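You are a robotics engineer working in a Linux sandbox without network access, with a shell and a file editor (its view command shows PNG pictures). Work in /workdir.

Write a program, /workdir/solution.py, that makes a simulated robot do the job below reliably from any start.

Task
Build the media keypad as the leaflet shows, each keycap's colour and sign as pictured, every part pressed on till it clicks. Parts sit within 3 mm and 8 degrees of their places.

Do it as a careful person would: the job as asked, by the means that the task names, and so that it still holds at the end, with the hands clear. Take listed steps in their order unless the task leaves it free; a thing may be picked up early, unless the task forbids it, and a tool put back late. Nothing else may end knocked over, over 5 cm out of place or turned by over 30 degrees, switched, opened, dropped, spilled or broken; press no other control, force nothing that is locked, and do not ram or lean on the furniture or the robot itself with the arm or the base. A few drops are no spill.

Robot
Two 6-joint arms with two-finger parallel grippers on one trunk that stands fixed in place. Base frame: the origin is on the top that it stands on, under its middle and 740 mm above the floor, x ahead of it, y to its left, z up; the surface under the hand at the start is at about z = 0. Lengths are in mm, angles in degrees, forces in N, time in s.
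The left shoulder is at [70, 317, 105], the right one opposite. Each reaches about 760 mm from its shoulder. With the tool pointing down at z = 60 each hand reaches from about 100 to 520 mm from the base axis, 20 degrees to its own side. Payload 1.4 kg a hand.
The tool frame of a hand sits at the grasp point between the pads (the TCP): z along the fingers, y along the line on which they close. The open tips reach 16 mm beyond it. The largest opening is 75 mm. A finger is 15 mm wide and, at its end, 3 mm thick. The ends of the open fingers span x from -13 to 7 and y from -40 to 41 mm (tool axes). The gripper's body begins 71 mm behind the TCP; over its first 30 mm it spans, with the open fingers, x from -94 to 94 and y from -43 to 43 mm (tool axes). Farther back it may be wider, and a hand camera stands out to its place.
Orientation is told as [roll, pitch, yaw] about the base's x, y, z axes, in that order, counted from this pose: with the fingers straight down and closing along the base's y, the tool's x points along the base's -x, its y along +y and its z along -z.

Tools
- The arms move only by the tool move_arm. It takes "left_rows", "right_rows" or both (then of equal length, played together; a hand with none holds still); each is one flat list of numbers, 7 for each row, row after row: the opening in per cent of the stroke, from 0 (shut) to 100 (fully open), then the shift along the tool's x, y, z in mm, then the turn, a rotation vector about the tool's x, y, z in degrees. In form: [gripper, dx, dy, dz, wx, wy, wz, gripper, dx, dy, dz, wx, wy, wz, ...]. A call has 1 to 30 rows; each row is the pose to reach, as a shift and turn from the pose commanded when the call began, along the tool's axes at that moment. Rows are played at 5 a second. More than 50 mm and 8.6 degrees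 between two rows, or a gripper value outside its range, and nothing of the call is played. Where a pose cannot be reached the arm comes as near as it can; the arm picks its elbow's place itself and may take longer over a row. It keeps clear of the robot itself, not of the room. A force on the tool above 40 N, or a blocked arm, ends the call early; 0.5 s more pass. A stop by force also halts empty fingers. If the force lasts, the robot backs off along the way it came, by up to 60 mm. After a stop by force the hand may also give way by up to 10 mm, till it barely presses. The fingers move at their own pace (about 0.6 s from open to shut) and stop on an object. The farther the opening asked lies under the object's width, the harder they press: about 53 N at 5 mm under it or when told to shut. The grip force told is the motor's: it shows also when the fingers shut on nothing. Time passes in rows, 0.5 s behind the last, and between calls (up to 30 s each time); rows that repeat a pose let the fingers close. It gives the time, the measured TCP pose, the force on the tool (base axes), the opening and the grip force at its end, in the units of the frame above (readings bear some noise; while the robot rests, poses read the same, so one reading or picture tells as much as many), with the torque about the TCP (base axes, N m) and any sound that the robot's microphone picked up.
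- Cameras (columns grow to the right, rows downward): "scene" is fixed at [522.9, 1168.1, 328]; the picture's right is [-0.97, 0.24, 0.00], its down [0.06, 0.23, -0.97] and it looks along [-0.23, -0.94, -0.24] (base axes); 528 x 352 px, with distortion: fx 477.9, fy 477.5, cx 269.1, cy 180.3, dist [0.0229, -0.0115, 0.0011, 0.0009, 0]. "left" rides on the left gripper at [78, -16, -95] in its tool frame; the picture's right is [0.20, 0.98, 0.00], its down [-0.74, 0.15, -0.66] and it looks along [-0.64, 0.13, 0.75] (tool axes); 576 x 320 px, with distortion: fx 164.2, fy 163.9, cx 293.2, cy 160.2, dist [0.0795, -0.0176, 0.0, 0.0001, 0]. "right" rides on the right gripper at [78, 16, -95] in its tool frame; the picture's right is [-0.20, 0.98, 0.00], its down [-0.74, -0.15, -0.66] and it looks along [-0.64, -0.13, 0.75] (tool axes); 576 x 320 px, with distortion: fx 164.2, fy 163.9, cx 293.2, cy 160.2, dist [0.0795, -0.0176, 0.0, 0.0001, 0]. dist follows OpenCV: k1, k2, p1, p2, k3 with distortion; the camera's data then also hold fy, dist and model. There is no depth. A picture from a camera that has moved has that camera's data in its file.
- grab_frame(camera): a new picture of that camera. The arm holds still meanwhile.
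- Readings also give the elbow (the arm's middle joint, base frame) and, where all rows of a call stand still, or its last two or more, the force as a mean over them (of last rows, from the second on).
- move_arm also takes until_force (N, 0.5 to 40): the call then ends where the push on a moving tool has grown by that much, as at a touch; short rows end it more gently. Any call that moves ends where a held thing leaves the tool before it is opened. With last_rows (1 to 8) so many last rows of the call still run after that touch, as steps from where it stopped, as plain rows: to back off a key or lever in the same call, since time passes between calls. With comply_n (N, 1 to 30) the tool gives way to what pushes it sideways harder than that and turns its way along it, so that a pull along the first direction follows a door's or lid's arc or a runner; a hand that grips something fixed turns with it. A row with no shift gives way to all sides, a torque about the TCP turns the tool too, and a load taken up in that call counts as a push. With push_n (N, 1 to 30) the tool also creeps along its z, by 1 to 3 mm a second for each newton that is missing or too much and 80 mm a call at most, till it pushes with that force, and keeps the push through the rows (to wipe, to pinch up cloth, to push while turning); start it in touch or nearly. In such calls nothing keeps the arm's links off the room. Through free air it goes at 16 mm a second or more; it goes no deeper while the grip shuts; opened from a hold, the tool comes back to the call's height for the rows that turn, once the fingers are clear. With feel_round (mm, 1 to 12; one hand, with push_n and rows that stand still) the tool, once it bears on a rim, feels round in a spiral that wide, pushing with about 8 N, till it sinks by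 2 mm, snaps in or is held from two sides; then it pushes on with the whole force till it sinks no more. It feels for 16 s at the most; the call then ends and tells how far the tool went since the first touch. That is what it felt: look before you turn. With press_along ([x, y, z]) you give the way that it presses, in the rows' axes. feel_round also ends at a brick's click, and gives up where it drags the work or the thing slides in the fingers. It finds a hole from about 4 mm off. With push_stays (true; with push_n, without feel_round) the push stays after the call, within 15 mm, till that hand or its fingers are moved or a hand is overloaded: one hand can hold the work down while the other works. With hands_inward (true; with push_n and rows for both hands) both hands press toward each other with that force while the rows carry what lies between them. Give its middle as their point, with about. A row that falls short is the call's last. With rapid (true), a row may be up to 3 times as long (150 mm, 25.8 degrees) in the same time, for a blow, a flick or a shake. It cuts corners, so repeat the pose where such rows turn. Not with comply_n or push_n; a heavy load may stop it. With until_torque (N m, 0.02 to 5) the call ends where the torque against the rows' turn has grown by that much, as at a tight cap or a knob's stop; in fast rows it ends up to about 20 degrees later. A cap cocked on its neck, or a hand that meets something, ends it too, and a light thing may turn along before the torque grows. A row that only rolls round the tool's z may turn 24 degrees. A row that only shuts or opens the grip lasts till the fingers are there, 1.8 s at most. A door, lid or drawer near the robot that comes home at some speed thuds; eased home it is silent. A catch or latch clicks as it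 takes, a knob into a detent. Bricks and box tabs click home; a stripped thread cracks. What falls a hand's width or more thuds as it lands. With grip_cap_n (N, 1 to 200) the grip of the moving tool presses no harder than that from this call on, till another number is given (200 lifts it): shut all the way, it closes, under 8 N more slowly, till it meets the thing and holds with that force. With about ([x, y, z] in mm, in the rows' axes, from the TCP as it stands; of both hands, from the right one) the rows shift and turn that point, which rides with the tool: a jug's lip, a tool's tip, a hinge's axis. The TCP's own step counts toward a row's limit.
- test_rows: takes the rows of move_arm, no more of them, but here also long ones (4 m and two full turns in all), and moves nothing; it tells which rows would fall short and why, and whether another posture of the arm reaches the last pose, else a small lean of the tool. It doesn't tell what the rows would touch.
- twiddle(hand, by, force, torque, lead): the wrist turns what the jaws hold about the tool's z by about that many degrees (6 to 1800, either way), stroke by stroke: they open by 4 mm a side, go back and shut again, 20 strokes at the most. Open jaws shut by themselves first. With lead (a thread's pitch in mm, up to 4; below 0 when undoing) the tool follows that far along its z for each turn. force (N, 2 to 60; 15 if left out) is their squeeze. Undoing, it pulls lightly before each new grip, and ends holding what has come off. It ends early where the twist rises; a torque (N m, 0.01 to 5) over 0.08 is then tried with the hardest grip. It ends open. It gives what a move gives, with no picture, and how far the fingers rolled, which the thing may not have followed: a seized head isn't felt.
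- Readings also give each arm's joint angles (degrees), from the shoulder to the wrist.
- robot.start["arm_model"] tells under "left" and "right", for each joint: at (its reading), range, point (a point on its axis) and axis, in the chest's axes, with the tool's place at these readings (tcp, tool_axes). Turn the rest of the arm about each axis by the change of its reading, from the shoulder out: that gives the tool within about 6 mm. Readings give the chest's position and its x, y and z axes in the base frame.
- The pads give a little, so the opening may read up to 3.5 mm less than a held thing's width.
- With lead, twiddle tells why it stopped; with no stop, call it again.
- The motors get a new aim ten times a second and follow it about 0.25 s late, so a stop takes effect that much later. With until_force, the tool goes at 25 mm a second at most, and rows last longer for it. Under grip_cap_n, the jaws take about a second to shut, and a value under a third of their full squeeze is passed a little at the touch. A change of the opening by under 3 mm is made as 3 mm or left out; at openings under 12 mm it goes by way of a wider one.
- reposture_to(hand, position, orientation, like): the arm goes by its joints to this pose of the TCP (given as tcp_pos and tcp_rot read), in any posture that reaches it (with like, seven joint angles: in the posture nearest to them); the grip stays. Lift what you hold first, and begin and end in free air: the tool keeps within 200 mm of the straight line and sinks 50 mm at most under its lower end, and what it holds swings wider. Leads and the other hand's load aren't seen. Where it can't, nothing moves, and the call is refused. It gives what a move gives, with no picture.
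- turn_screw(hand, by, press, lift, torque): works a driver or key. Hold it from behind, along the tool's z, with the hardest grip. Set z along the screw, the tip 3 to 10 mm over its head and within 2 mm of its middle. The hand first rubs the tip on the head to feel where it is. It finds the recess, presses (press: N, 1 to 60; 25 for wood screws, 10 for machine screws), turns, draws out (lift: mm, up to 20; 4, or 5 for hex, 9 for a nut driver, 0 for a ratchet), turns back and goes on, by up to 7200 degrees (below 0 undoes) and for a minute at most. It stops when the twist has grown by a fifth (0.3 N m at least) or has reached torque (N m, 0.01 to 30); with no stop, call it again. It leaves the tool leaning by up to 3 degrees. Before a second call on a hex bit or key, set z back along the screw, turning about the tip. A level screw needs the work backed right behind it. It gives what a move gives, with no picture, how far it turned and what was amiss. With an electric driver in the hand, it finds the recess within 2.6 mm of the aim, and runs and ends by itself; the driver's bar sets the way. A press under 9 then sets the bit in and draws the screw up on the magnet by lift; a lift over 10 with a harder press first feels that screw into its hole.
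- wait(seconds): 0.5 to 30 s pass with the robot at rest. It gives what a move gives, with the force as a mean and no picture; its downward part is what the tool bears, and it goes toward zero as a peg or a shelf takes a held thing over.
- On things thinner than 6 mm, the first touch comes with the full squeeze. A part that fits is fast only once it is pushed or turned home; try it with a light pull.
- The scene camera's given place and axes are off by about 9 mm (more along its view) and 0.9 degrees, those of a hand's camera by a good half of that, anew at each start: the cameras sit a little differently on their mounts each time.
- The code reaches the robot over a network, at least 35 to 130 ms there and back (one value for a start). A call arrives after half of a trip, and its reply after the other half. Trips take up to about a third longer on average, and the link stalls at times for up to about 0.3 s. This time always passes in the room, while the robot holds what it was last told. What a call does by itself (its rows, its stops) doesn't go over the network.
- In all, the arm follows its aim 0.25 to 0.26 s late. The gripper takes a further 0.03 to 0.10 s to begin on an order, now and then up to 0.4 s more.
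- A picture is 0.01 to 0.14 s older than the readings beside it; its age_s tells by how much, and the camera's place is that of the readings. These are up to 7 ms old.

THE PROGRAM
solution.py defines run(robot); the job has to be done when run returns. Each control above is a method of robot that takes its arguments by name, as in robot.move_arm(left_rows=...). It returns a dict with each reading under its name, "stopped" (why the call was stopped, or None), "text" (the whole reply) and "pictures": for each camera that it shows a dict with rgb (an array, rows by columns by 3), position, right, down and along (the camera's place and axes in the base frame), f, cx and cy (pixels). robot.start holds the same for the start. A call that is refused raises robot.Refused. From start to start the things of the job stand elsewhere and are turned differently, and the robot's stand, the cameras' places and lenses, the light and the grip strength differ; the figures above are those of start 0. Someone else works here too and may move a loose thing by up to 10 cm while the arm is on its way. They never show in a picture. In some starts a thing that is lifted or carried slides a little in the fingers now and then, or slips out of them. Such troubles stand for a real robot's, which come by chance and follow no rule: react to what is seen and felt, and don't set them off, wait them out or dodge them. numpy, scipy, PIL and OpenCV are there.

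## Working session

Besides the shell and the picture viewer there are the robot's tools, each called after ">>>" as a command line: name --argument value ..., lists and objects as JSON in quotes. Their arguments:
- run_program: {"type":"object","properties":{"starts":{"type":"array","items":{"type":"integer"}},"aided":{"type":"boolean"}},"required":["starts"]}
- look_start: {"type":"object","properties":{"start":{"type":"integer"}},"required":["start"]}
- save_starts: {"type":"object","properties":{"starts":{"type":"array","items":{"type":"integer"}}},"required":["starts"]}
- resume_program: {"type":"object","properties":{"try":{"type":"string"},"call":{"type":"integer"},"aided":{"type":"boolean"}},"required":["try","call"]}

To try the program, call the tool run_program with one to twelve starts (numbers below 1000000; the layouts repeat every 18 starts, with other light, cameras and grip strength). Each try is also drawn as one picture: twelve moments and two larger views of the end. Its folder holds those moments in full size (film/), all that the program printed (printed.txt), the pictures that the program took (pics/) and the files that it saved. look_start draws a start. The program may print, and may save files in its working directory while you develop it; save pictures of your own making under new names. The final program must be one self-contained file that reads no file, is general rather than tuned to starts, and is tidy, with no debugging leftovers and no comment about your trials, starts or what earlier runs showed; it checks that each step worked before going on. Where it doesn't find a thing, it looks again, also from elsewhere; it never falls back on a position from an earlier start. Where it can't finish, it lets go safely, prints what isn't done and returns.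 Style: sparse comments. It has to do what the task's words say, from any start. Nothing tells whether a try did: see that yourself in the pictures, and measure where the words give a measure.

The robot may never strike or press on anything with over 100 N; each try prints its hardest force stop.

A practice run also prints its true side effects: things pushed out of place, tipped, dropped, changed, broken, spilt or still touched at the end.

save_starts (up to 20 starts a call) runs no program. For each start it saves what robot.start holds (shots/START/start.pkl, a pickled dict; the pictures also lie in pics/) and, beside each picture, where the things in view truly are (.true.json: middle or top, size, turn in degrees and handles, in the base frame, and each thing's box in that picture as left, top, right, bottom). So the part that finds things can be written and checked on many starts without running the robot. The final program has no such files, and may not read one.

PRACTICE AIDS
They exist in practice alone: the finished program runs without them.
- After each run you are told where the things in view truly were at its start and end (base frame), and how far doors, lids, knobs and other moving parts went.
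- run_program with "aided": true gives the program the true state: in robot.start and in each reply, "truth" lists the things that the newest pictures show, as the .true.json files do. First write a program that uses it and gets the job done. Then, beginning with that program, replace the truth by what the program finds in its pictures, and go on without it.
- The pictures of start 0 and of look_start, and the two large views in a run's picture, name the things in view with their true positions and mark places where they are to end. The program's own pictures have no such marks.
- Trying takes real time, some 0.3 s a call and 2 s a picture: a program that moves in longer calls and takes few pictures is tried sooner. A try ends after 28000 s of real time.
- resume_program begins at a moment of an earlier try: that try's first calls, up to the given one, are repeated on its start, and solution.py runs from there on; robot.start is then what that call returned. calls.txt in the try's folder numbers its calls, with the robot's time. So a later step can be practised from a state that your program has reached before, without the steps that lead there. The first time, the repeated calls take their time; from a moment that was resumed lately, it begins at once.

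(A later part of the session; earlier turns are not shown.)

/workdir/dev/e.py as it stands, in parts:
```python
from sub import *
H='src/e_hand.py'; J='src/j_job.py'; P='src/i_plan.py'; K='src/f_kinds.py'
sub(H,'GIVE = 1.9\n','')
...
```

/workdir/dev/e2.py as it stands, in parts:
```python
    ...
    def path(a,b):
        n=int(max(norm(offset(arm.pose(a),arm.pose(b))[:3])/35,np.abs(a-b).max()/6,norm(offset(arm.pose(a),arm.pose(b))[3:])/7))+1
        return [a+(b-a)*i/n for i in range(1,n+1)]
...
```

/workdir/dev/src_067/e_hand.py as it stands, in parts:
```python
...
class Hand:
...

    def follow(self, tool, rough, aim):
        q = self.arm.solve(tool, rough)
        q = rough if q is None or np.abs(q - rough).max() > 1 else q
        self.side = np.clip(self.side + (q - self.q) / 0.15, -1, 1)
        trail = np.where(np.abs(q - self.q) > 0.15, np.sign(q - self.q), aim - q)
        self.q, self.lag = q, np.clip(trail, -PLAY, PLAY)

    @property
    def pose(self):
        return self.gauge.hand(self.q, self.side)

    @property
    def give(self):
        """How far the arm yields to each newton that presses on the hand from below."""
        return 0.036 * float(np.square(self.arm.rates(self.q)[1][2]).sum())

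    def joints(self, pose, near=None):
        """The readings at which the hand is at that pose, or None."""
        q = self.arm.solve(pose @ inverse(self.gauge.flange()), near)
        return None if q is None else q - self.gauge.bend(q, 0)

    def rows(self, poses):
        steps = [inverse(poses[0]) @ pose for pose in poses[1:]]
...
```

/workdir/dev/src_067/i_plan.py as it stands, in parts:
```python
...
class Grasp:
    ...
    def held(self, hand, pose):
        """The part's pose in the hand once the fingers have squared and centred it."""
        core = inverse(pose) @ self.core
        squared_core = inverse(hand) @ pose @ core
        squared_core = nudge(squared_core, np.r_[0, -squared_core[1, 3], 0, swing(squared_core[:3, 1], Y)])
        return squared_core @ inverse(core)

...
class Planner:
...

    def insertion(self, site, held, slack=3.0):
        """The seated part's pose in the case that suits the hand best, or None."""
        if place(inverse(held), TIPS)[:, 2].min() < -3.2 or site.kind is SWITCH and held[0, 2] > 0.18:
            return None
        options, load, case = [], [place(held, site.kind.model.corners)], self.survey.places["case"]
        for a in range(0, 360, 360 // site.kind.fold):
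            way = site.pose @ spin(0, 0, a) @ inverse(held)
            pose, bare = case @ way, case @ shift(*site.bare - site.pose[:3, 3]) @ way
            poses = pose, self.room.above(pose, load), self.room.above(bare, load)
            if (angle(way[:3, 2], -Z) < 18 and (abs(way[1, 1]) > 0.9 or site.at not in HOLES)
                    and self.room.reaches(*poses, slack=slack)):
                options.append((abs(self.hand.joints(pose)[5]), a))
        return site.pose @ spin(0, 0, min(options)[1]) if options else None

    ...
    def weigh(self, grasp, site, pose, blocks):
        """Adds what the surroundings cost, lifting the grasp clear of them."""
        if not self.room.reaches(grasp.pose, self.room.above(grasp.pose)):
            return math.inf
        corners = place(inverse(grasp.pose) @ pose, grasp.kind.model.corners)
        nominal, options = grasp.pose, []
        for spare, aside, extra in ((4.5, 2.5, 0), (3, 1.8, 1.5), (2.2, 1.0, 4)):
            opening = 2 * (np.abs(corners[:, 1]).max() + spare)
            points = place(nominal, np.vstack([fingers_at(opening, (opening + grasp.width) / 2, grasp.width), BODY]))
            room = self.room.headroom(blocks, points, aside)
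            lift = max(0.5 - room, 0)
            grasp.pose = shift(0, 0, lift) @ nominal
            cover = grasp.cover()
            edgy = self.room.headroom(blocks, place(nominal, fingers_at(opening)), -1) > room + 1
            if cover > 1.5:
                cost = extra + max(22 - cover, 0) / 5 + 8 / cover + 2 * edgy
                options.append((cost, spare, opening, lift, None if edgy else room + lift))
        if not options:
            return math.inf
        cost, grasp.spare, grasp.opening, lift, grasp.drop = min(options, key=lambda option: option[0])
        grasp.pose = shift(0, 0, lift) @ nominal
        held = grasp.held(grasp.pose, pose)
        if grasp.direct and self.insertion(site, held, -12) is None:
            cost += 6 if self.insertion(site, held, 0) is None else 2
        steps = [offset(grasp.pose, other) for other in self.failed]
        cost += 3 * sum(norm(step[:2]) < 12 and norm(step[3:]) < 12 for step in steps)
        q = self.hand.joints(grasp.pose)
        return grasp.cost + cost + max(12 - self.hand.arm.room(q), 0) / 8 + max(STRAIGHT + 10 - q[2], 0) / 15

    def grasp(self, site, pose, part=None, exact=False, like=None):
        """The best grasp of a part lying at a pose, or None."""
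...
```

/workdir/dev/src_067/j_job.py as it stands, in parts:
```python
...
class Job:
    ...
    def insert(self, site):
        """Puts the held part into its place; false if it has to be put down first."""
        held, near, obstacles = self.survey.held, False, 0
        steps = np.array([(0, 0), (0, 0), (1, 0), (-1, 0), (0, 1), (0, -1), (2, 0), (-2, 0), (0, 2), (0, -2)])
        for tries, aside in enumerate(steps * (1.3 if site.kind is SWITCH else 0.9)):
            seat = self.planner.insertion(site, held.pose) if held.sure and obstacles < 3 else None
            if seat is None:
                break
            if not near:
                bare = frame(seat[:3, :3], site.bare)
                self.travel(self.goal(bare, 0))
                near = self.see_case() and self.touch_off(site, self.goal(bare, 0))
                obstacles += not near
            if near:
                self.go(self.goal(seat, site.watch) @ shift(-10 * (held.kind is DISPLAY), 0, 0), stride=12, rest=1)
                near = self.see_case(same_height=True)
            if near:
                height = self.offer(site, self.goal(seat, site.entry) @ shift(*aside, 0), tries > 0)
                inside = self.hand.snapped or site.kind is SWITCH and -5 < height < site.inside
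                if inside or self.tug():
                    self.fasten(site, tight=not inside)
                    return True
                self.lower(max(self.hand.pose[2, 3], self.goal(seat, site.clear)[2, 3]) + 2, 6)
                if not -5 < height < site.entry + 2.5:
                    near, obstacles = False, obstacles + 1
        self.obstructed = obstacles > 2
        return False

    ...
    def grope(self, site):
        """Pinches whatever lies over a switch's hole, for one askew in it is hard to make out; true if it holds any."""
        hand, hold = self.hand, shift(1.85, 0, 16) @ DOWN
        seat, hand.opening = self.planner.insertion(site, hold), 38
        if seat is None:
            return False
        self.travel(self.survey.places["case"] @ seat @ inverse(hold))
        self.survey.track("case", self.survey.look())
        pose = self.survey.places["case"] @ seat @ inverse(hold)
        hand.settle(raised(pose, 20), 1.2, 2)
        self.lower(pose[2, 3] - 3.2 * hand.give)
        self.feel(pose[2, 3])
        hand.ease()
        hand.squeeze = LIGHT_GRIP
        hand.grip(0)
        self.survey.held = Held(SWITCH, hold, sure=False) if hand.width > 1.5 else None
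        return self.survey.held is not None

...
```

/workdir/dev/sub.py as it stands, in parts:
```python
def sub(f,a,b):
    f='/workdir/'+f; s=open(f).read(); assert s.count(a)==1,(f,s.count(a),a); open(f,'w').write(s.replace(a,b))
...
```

```bash
cd /workdir && python - <<'E'
import sys; sys.path.insert(0,'dev')
from sub import sub
sub('src/i_plan.py','''    def insertion(self, site, held, slack=3.0):
        """The seated part's pose in the case that suits the hand best, or None."""
        if place''','''    @property
    def slack(self):
        """How much of the margins the hand may use up at the case: more, where laying the part down has not helped."""
        return 3.0 * np.clip(len(self.left), 1, 3)

    def insertion(self, site, held, slack):
        """The seated part's pose in the case that suits the hand best, or None."""
        if place''')
sub('src/i_plan.py','''        if grasp.direct and self.insertion(site, held, -12) is None:
            cost += 6 if self.insertion(site, held, 0) is None else 2
''','''        if grasp.direct:
            grades = (0, -12), (2, 0), (3, self.slack - 1)
            cost += next((extra for extra, slack in grades if self.insertion(site, held, slack) is not None), 6)
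''')
sub('src/j_job.py','''            seat = self.planner.insertion(site, held.pose) if held.sure and obstacles < 3 else None
''','''            seat = self.planner.insertion(site, held.pose, self.planner.slack) if held.sure and obstacles < 3 else None
''')
sub('src/j_job.py','''self.planner.insertion(site, hold), 38''','''self.planner.insertion(site, hold, self.planner.slack), 38''')
E
grep -n "insertion" src/*.py dev/x0.py dev/rec.py; awk 'length>120' src/*.py; grep -a "^\[\(2[0-9]\|3[0-3]\)\]" runs/069_start356/out.txt | cut -c1-220; bash dev/mk.sh f1
```

```text
src/i_plan.py:64:    def insertion(self, site, held, slack):
src/i_plan.py:121:            cost += next((extra for extra, slack in grades if self.insertion(site, held, slack) is not None), 6)
src/j_job.py:304:            seat = self.planner.insertion(site, held.pose, self.planner.slack) if held.sure and obstacles < 3 else None
src/j_job.py:364:        seat, hand.opening = self.planner.insertion(site, hold, self.planner.slack), 38
[21]    track holder [0.8 2.2 0.0 0.4] c 0.05
[21]   examine [460.6 516.5 13.8] y39 t0 m0.62 fl(12.0, True) lean0 moved 6.7 key sw[461 518 8] y39 t0;
[21]   grasp c2.2 p-7 sk0 o25 cov18 drop 0.5 r454
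[27]   feel 0.0 F6
[29]   grip err [-0.4 -0.3 0.2] dz -0.3
[30]    !! stopped in row 5 (left hand): the held thing left the tool; the commanded pose is now the measured one None F [-0.5 -0.5 0.9] w 2.9
[31]    hold step [1.2 0.1 0.2] [0.3 -0.1 -1.2] at [1.0 0.1 19.3] w 2.9 sure False
[32]   put down at [305 506] tilt hand 7 part 0
```

>>> run_program --starts '[361,363,364,365,366,367]' --aided true

```text
start 361: the program ran to its end; ended at 1149 s after 717 calls; force stops 0; side effects: none; picture: runs/070_start361/film.png
truly, at the start (base frame, mm): keypad case middle [388.0, 297.0, 14.0], turned 105.0 degrees; key switch middle [597.0, 411.0, 8.0], turned 98.0 degrees; key switch middle [552.0, 433.0, 8.0], turned -30.0 degrees; key switch middle [582.0, 460.0, 8.0], turned 105.0 degrees; key switch middle [558.0, 572.0, 14.0], turned -144.0 degrees; key switch middle [501.0, 374.0, 8.0], turned -177.0 degrees; key switch middle [480.0, 515.0, 14.0], turned -144.0 degrees; blue keycap middle [192.0, 200.0, 9.0], turned -119.0 degrees; green keycap middle [257.0, 219.0, 9.0], turned -119.0 degrees; purple keycap middle [169.0, 158.0, 9.0], turned -119.0 degrees; yellow keycap middle [211.0, 135.0, 9.0], turned -119.0 degrees; red keycap middle [215.0, 242.0, 9.0], turned -119.0 degrees; white keycap middle [234.0, 177.0, 9.0], turned -119.0 degrees; display module middle [406.0, 448.0, 10.0], turned 93.0 degrees; copper knob middle [166.0, 102.0, 12.0], turned -119.0 degrees; switch holder middle [512.0, 509.0, 6.0], turned -144.0 degrees
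truly, at the end (base frame, mm): keypad case middle [389.0, 297.0, 14.0], turned 105.0 degrees; key switch middle [418.0, 262.0, 19.0], turned 15.0 degrees; key switch middle [372.0, 289.0, 19.0], turned 15.0 degrees; key switch middle [413.0, 280.0, 19.0], turned 105.0 degrees; key switch middle [408.0, 298.0, 19.0], turned 14.0 degrees; blue keycap middle [381.0, 252.0, 28.0], turned 105.0 degrees; green keycap middle [376.0, 270.0, 28.0], turned 105.0 degrees; purple keycap middle [372.0, 289.0, 28.0], turned 104.0 degrees; yellow keycap middle [418.0, 262.0, 28.0], turned 104.0 degrees; red keycap middle [413.0, 280.0, 28.0], turned 105.0 degrees; white keycap middle [408.0, 298.0, 28.0], turned 104.0 degrees; display module middle [360.0, 329.0, 20.0], turned 103.0 degrees; copper knob middle [399.0, 339.0, 25.0], turned -102.0 degrees; switch holder middle [515.0, 511.0, 6.0], turned -144.0 degrees; keypad leaflet middle [527.0, 92.0, 133.0], turned -121.0 degrees; keycap tray middle [202.0, 168.0, 5.0], turned -119.0 degrees

start 363: the program ran to its end; ended at 1194 s after 776 calls; force stops 0; side effects: none; picture: runs/070_start363/film.png
truly, at the start (base frame, mm): keypad case middle [367.0, 286.0, 14.0], turned 161.0 degrees; key switch middle [589.0, 421.0, 8.0], turned 160.0 degrees; key switch middle [645.0, 431.0, 8.0], turned 26.0 degrees; key switch middle [604.0, 486.0, 8.0], turned 38.0 degrees; key switch middle [411.0, 482.0, 8.0], turned 132.0 degrees; key switch middle [458.0, 525.0, 8.0], turned 112.0 degrees; key switch middle [462.0, 468.0, 14.0], turned -135.0 degrees; green keycap middle [193.0, 198.0, 9.0], turned -130.0 degrees; yellow keycap middle [132.0, 124.0, 9.0], turned -130.0 degrees; red keycap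 middle [156.0, 228.0, 9.0], turned -130.0 degrees; white keycap middle [163.0, 161.0, 9.0], turned -130.0 degrees; display module middle [533.0, 529.0, 14.0], turned 32.0 degrees; switch holder middle [495.0, 467.0, 6.0], turned -135.0 degrees; keycap tray middle [129.0, 157.0, 5.0], turned -130.0 degrees; keypad leaflet middle [488.0, 116.0, 133.0], turned -136.0 degrees
truly, at the end (base frame, mm): keypad case middle [366.0, 286.0, 14.0], turned 161.0 degrees; key switch middle [364.0, 267.0, 19.0], turned -19.0 degrees; blue keycap middle [400.0, 254.0, 28.0], turned 161.0 degrees; green keycap middle [382.0, 261.0, 28.0], turned 161.0 degrees; purple keycap middle [364.0, 267.0, 28.0], turned 162.0 degrees; yellow keycap middle [412.0, 290.0, 28.0], turned 161.0 degrees; red keycap middle [394.0, 297.0, 28.0], turned 162.0 degrees; white keycap middle [376.0, 303.0, 28.0], turned 161.0 degrees; display module middle [324.0, 279.0, 20.0], turned 161.0 degrees; copper knob middle [337.0, 317.0, 25.0], turned -148.0 degrees; switch holder middle [495.0, 466.0, 6.0], turned -135.0 degrees; keypad leaflet middle [488.0, 116.0, 133.0], turned -136.0 degrees; keycap tray middle [127.0, 155.0, 5.0], turned -130.0 degrees; yellow polishing cloth middle [766.0, 380.0, 18.0], its own corners [[804.0, 313.0, 1.0], [874.0, 362.0, 7.0], [690.0, 423.0, 1.0], [671.0, 297.0, 1.0]], 29% lying open

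start 364: the program ran to its end; ended at 1145 s after 713 calls; force stops 0; side effects: none; picture: runs/070_start364/film.png
truly, at the start (base frame, mm): keypad case middle [433.0, 318.0, 14.0], turned -57.0 degrees; key switch middle [658.0, 478.0, 8.0], turned -139.0 degrees; key switch middle [640.0, 510.0, 8.0], turned -58.0 degrees; key switch middle [609.0, 444.0, 8.0], turned -111.0 degrees; key switch middle [564.0, 588.0, 14.0], turned -134.0 degrees; key switch middle [482.0, 390.0, 8.0], turned 12.0 degrees; key switch middle [548.0, 425.0, 8.0], turned -75.0 degrees; blue keycap middle [211.0, 234.0, 9.0], turned -129.0 degrees; green keycap middle [278.0, 241.0, 9.0], turned -129.0 degrees; purple keycap middle [181.0, 197.0, 9.0], turned -129.0 degrees; yellow keycap middle [218.0, 166.0, 9.0], turned -129.0 degrees; red keycap middle [241.0, 271.0, 9.0], turned -129.0 degrees; white keycap middle [248.0, 203.0, 9.0], turned -129.0 degrees; display module middle [429.0, 501.0, 10.0], turned -72.0 degrees; copper knob middle [167.0, 143.0, 12.0], turned -129.0 degrees; keycap tray middle [214.0, 200.0, 5.0], turned -129.0 degrees
truly, at the end (base frame, mm): keypad case middle [434.0, 319.0, 14.0], turned -58.0 degrees; key switch middle [406.0, 329.0, 19.0], turned 123.0 degrees; key switch middle [396.0, 345.0, 19.0], turned 122.0 degrees; key switch middle [448.0, 333.0, 19.0], turned 123.0 degrees; key switch middle [416.0, 313.0, 19.0], turned 122.0 degrees; key switch middle [428.0, 365.0, 19.0], turned 32.0 degrees; key switch middle [438.0, 349.0, 19.0], turned 122.0 degrees; blue keycap middle [428.0, 365.0, 28.0], turned -58.0 degrees; green keycap middle [438.0, 349.0, 28.0], turned -58.0 degrees; purple keycap middle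 [448.0, 333.0, 28.0], turned -58.0 degrees; yellow keycap middle [396.0, 345.0, 28.0], turned -58.0 degrees; red keycap middle [406.0, 329.0, 28.0], turned -57.0 degrees; white keycap middle [416.0, 313.0, 28.0], turned -58.0 degrees; display module middle [472.0, 298.0, 19.0], turned -58.0 degrees; copper knob middle [438.0, 277.0, 25.0], turned -89.0 degrees; keypad leaflet middle [552.0, 135.0, 133.0], turned -137.0 degrees

start 365: the program ran to its end; ended at 1007 s after 635 calls; force stops 0; side effects: none; picture: runs/070_start365/film.png
truly, at the start (base frame, mm): keypad case middle [298.0, 308.0, 14.0], turned 125.0 degrees; key switch middle [593.0, 388.0, 8.0], turned -156.0 degrees; key switch middle [541.0, 404.0, 8.0], turned 54.0 degrees; key switch middle [607.0, 448.0, 8.0], turned -172.0 degrees; key switch middle [547.0, 574.0, 14.0], turned -123.0 degrees; key switch middle [432.0, 497.0, 8.0], turned 142.0 degrees; key switch middle [480.0, 537.0, 8.0], turned -132.0 degrees; blue keycap middle [160.0, 191.0, 9.0], turned -130.0 degrees; green keycap middle [228.0, 197.0, 9.0], turned -130.0 degrees; purple keycap middle [129.0, 155.0, 9.0], turned -130.0 degrees; yellow keycap middle [165.0, 124.0, 9.0], turned -130.0 degrees; red keycap middle [191.0, 228.0, 9.0], turned -130.0 degrees; white keycap middle [197.0, 160.0, 9.0], turned -130.0 degrees; display module middle [430.0, 373.0, 6.0], turned 166.0 degrees; copper knob middle [115.0, 101.0, 12.0], turned -130.0 degrees; keypad leaflet middle [490.0, 58.0, 133.0], turned -124.0 degrees
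truly, at the end (base frame, mm): keypad case middle [299.0, 308.0, 14.0], turned 124.0 degrees; key switch middle [338.0, 284.0, 19.0], turned 124.0 degrees; key switch middle [285.0, 294.0, 19.0], turned 34.0 degrees; key switch middle [317.0, 315.0, 19.0], turned 124.0 degrees; key switch middle [327.0, 299.0, 19.0], turned -57.0 degrees; key switch middle [307.0, 262.0, 19.0], turned 34.0 degrees; key switch middle [296.0, 278.0, 19.0], turned 124.0 degrees; blue keycap middle [307.0, 262.0, 28.0], turned 121.0 degrees; green keycap middle [296.0, 278.0, 28.0], turned 123.0 degrees; purple keycap middle [285.0, 294.0, 28.0], turned 123.0 degrees; yellow keycap middle [338.0, 284.0, 28.0], turned 124.0 degrees; red keycap middle [327.0, 299.0, 28.0], turned 123.0 degrees; white keycap middle [317.0, 315.0, 28.0], turned 123.0 degrees; display module middle [261.0, 328.0, 20.0], turned 123.0 degrees; copper knob middle [294.0, 350.0, 25.0], turned -105.0 degrees; keycap tray middle [163.0, 157.0, 5.0], turned -130.0 degrees

start 366: the program ran to its end; ended at 977 s after 619 calls; force stops 0; side effects: none; picture: runs/070_start366/film.png
truly, at the start (base frame, mm): keypad case middle [329.0, 291.0, 14.0], turned 2.0 degrees; key switch middle [567.0, 394.0, 8.0], turned 135.0 degrees; key switch middle [612.0, 485.0, 8.0], turned -89.0 degrees; key switch middle [557.0, 431.0, 8.0], turned -12.0 degrees; key switch middle [394.0, 401.0, 8.0], turned -92.0 degrees; key switch middle [445.0, 515.0, 8.0], turned -132.0 degrees; key switch middle [462.0, 468.0, 14.0], turned -135.0 degrees; blue keycap middle [153.0, 188.0, 9.0], turned -145.0 degrees; green keycap middle [220.0, 176.0, 9.0], turned -145.0 degrees; purple keycap middle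 [114.0, 160.0, 9.0], turned -145.0 degrees; yellow keycap middle [141.0, 121.0, 9.0], turned -145.0 degrees; red keycap middle [192.0, 216.0, 9.0], turned -145.0 degrees; white keycap middle [181.0, 149.0, 9.0], turned -145.0 degrees; display module middle [510.0, 589.0, 10.0], turned 55.0 degrees; copper knob middle [87.0, 112.0, 12.0], turned -145.0 degrees; keypad leaflet middle [458.0, 34.0, 133.0], turned -142.0 degrees
truly, at the end (base frame, mm): keypad case middle [329.0, 291.0, 14.0], turned 2.0 degrees; key switch middle [325.0, 310.0, 19.0], turned -178.0 degrees; key switch middle [306.0, 309.0, 19.0], turned 92.0 degrees; key switch middle [287.0, 308.0, 19.0], turned 92.0 degrees; blue keycap middle [287.0, 308.0, 28.0], turned 2.0 degrees; green keycap middle [306.0, 309.0, 28.0], turned 3.0 degrees; purple keycap middle [325.0, 310.0, 28.0], turned 3.0 degrees; yellow keycap middle [288.0, 270.0, 28.0], turned 2.0 degrees; red keycap middle [307.0, 271.0, 28.0], turned 2.0 degrees; white keycap middle [326.0, 272.0, 28.0], turned 2.0 degrees; display module middle [367.0, 312.0, 20.0], turned 3.0 degrees; copper knob middle [368.0, 272.0, 25.0], turned -114.0 degrees; keypad leaflet middle [458.0, 34.0, 133.0], turned -142.0 degrees; switch holder middle [496.0, 467.0, 6.0], turned -135.0 degrees; keycap tray middle [146.0, 157.0, 5.0], turned -145.0 degrees; yellow polishing cloth middle [766.0, 380.0, 18.0], its own corners [[804.0, 313.0, 1.0], [874.0, 362.0, 7.0], [690.0, 423.0, 1.0], [671.0, 297.0, 1.0]], 29% lying open

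start 367: the program ran to its end; ended at 1093 s after 718 calls; force stops 0; side effects: none; picture: runs/070_start367/film.png
truly, at the start (base frame, mm): keypad case middle [315.0, 311.0, 14.0], turned 165.0 degrees; key switch middle [569.0, 380.0, 8.0], turned 13.0 degrees; key switch middle [524.0, 406.0, 8.0], turned -82.0 degrees; key switch middle [589.0, 439.0, 8.0], turned 79.0 degrees; key switch middle [530.0, 536.0, 14.0], turned -135.0 degrees; key switch middle [558.0, 572.0, 8.0], turned 30.0 degrees; key switch middle [516.0, 594.0, 8.0], turned 93.0 degrees; blue keycap middle [175.0, 174.0, 9.0], turned -147.0 degrees; green keycap middle [241.0, 159.0, 9.0], turned -147.0 degrees; purple keycap middle [135.0, 147.0, 9.0], turned -147.0 degrees; yellow keycap middle [161.0, 107.0, 9.0], turned -147.0 degrees; red keycap middle [215.0, 200.0, 9.0], turned -147.0 degrees; white keycap middle [201.0, 133.0, 9.0], turned -147.0 degrees; display module middle [381.0, 437.0, 10.0], turned 178.0 degrees; copper knob middle [106.0, 100.0, 12.0], turned -147.0 degrees; switch holder middle [495.0, 467.0, 6.0], turned -135.0 degrees
truly, at the end (base frame, mm): keypad case middle [315.0, 312.0, 14.0], turned 166.0 degrees; key switch middle [342.0, 325.0, 19.0], turned -104.0 degrees; key switch middle [360.0, 320.0, 19.0], turned 166.0 degrees; key switch middle [323.0, 329.0, 19.0], turned -14.0 degrees; key switch middle [314.0, 293.0, 19.0], turned 76.0 degrees; blue keycap middle [351.0, 283.0, 28.0], turned 164.0 degrees; green keycap middle [332.0, 288.0, 28.0], turned 165.0 degrees; purple keycap middle [314.0, 293.0, 28.0], turned 165.0 degrees; yellow keycap middle [360.0, 320.0, 28.0], turned 166.0 degrees; red keycap middle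 [342.0, 325.0, 28.0], turned 166.0 degrees; white keycap middle [323.0, 329.0, 28.0], turned 166.0 degrees; display module middle [274.0, 302.0, 20.0], turned 165.0 degrees; copper knob middle [283.0, 341.0, 25.0], turned 62.0 degrees; keycap tray middle [168.0, 140.0, 5.0], turned -147.0 degrees; switch holder middle [494.0, 464.0, 6.0], turned -136.0 degrees; keypad leaflet middle [471.0, 92.0, 133.0], turned -148.0 degrees
```

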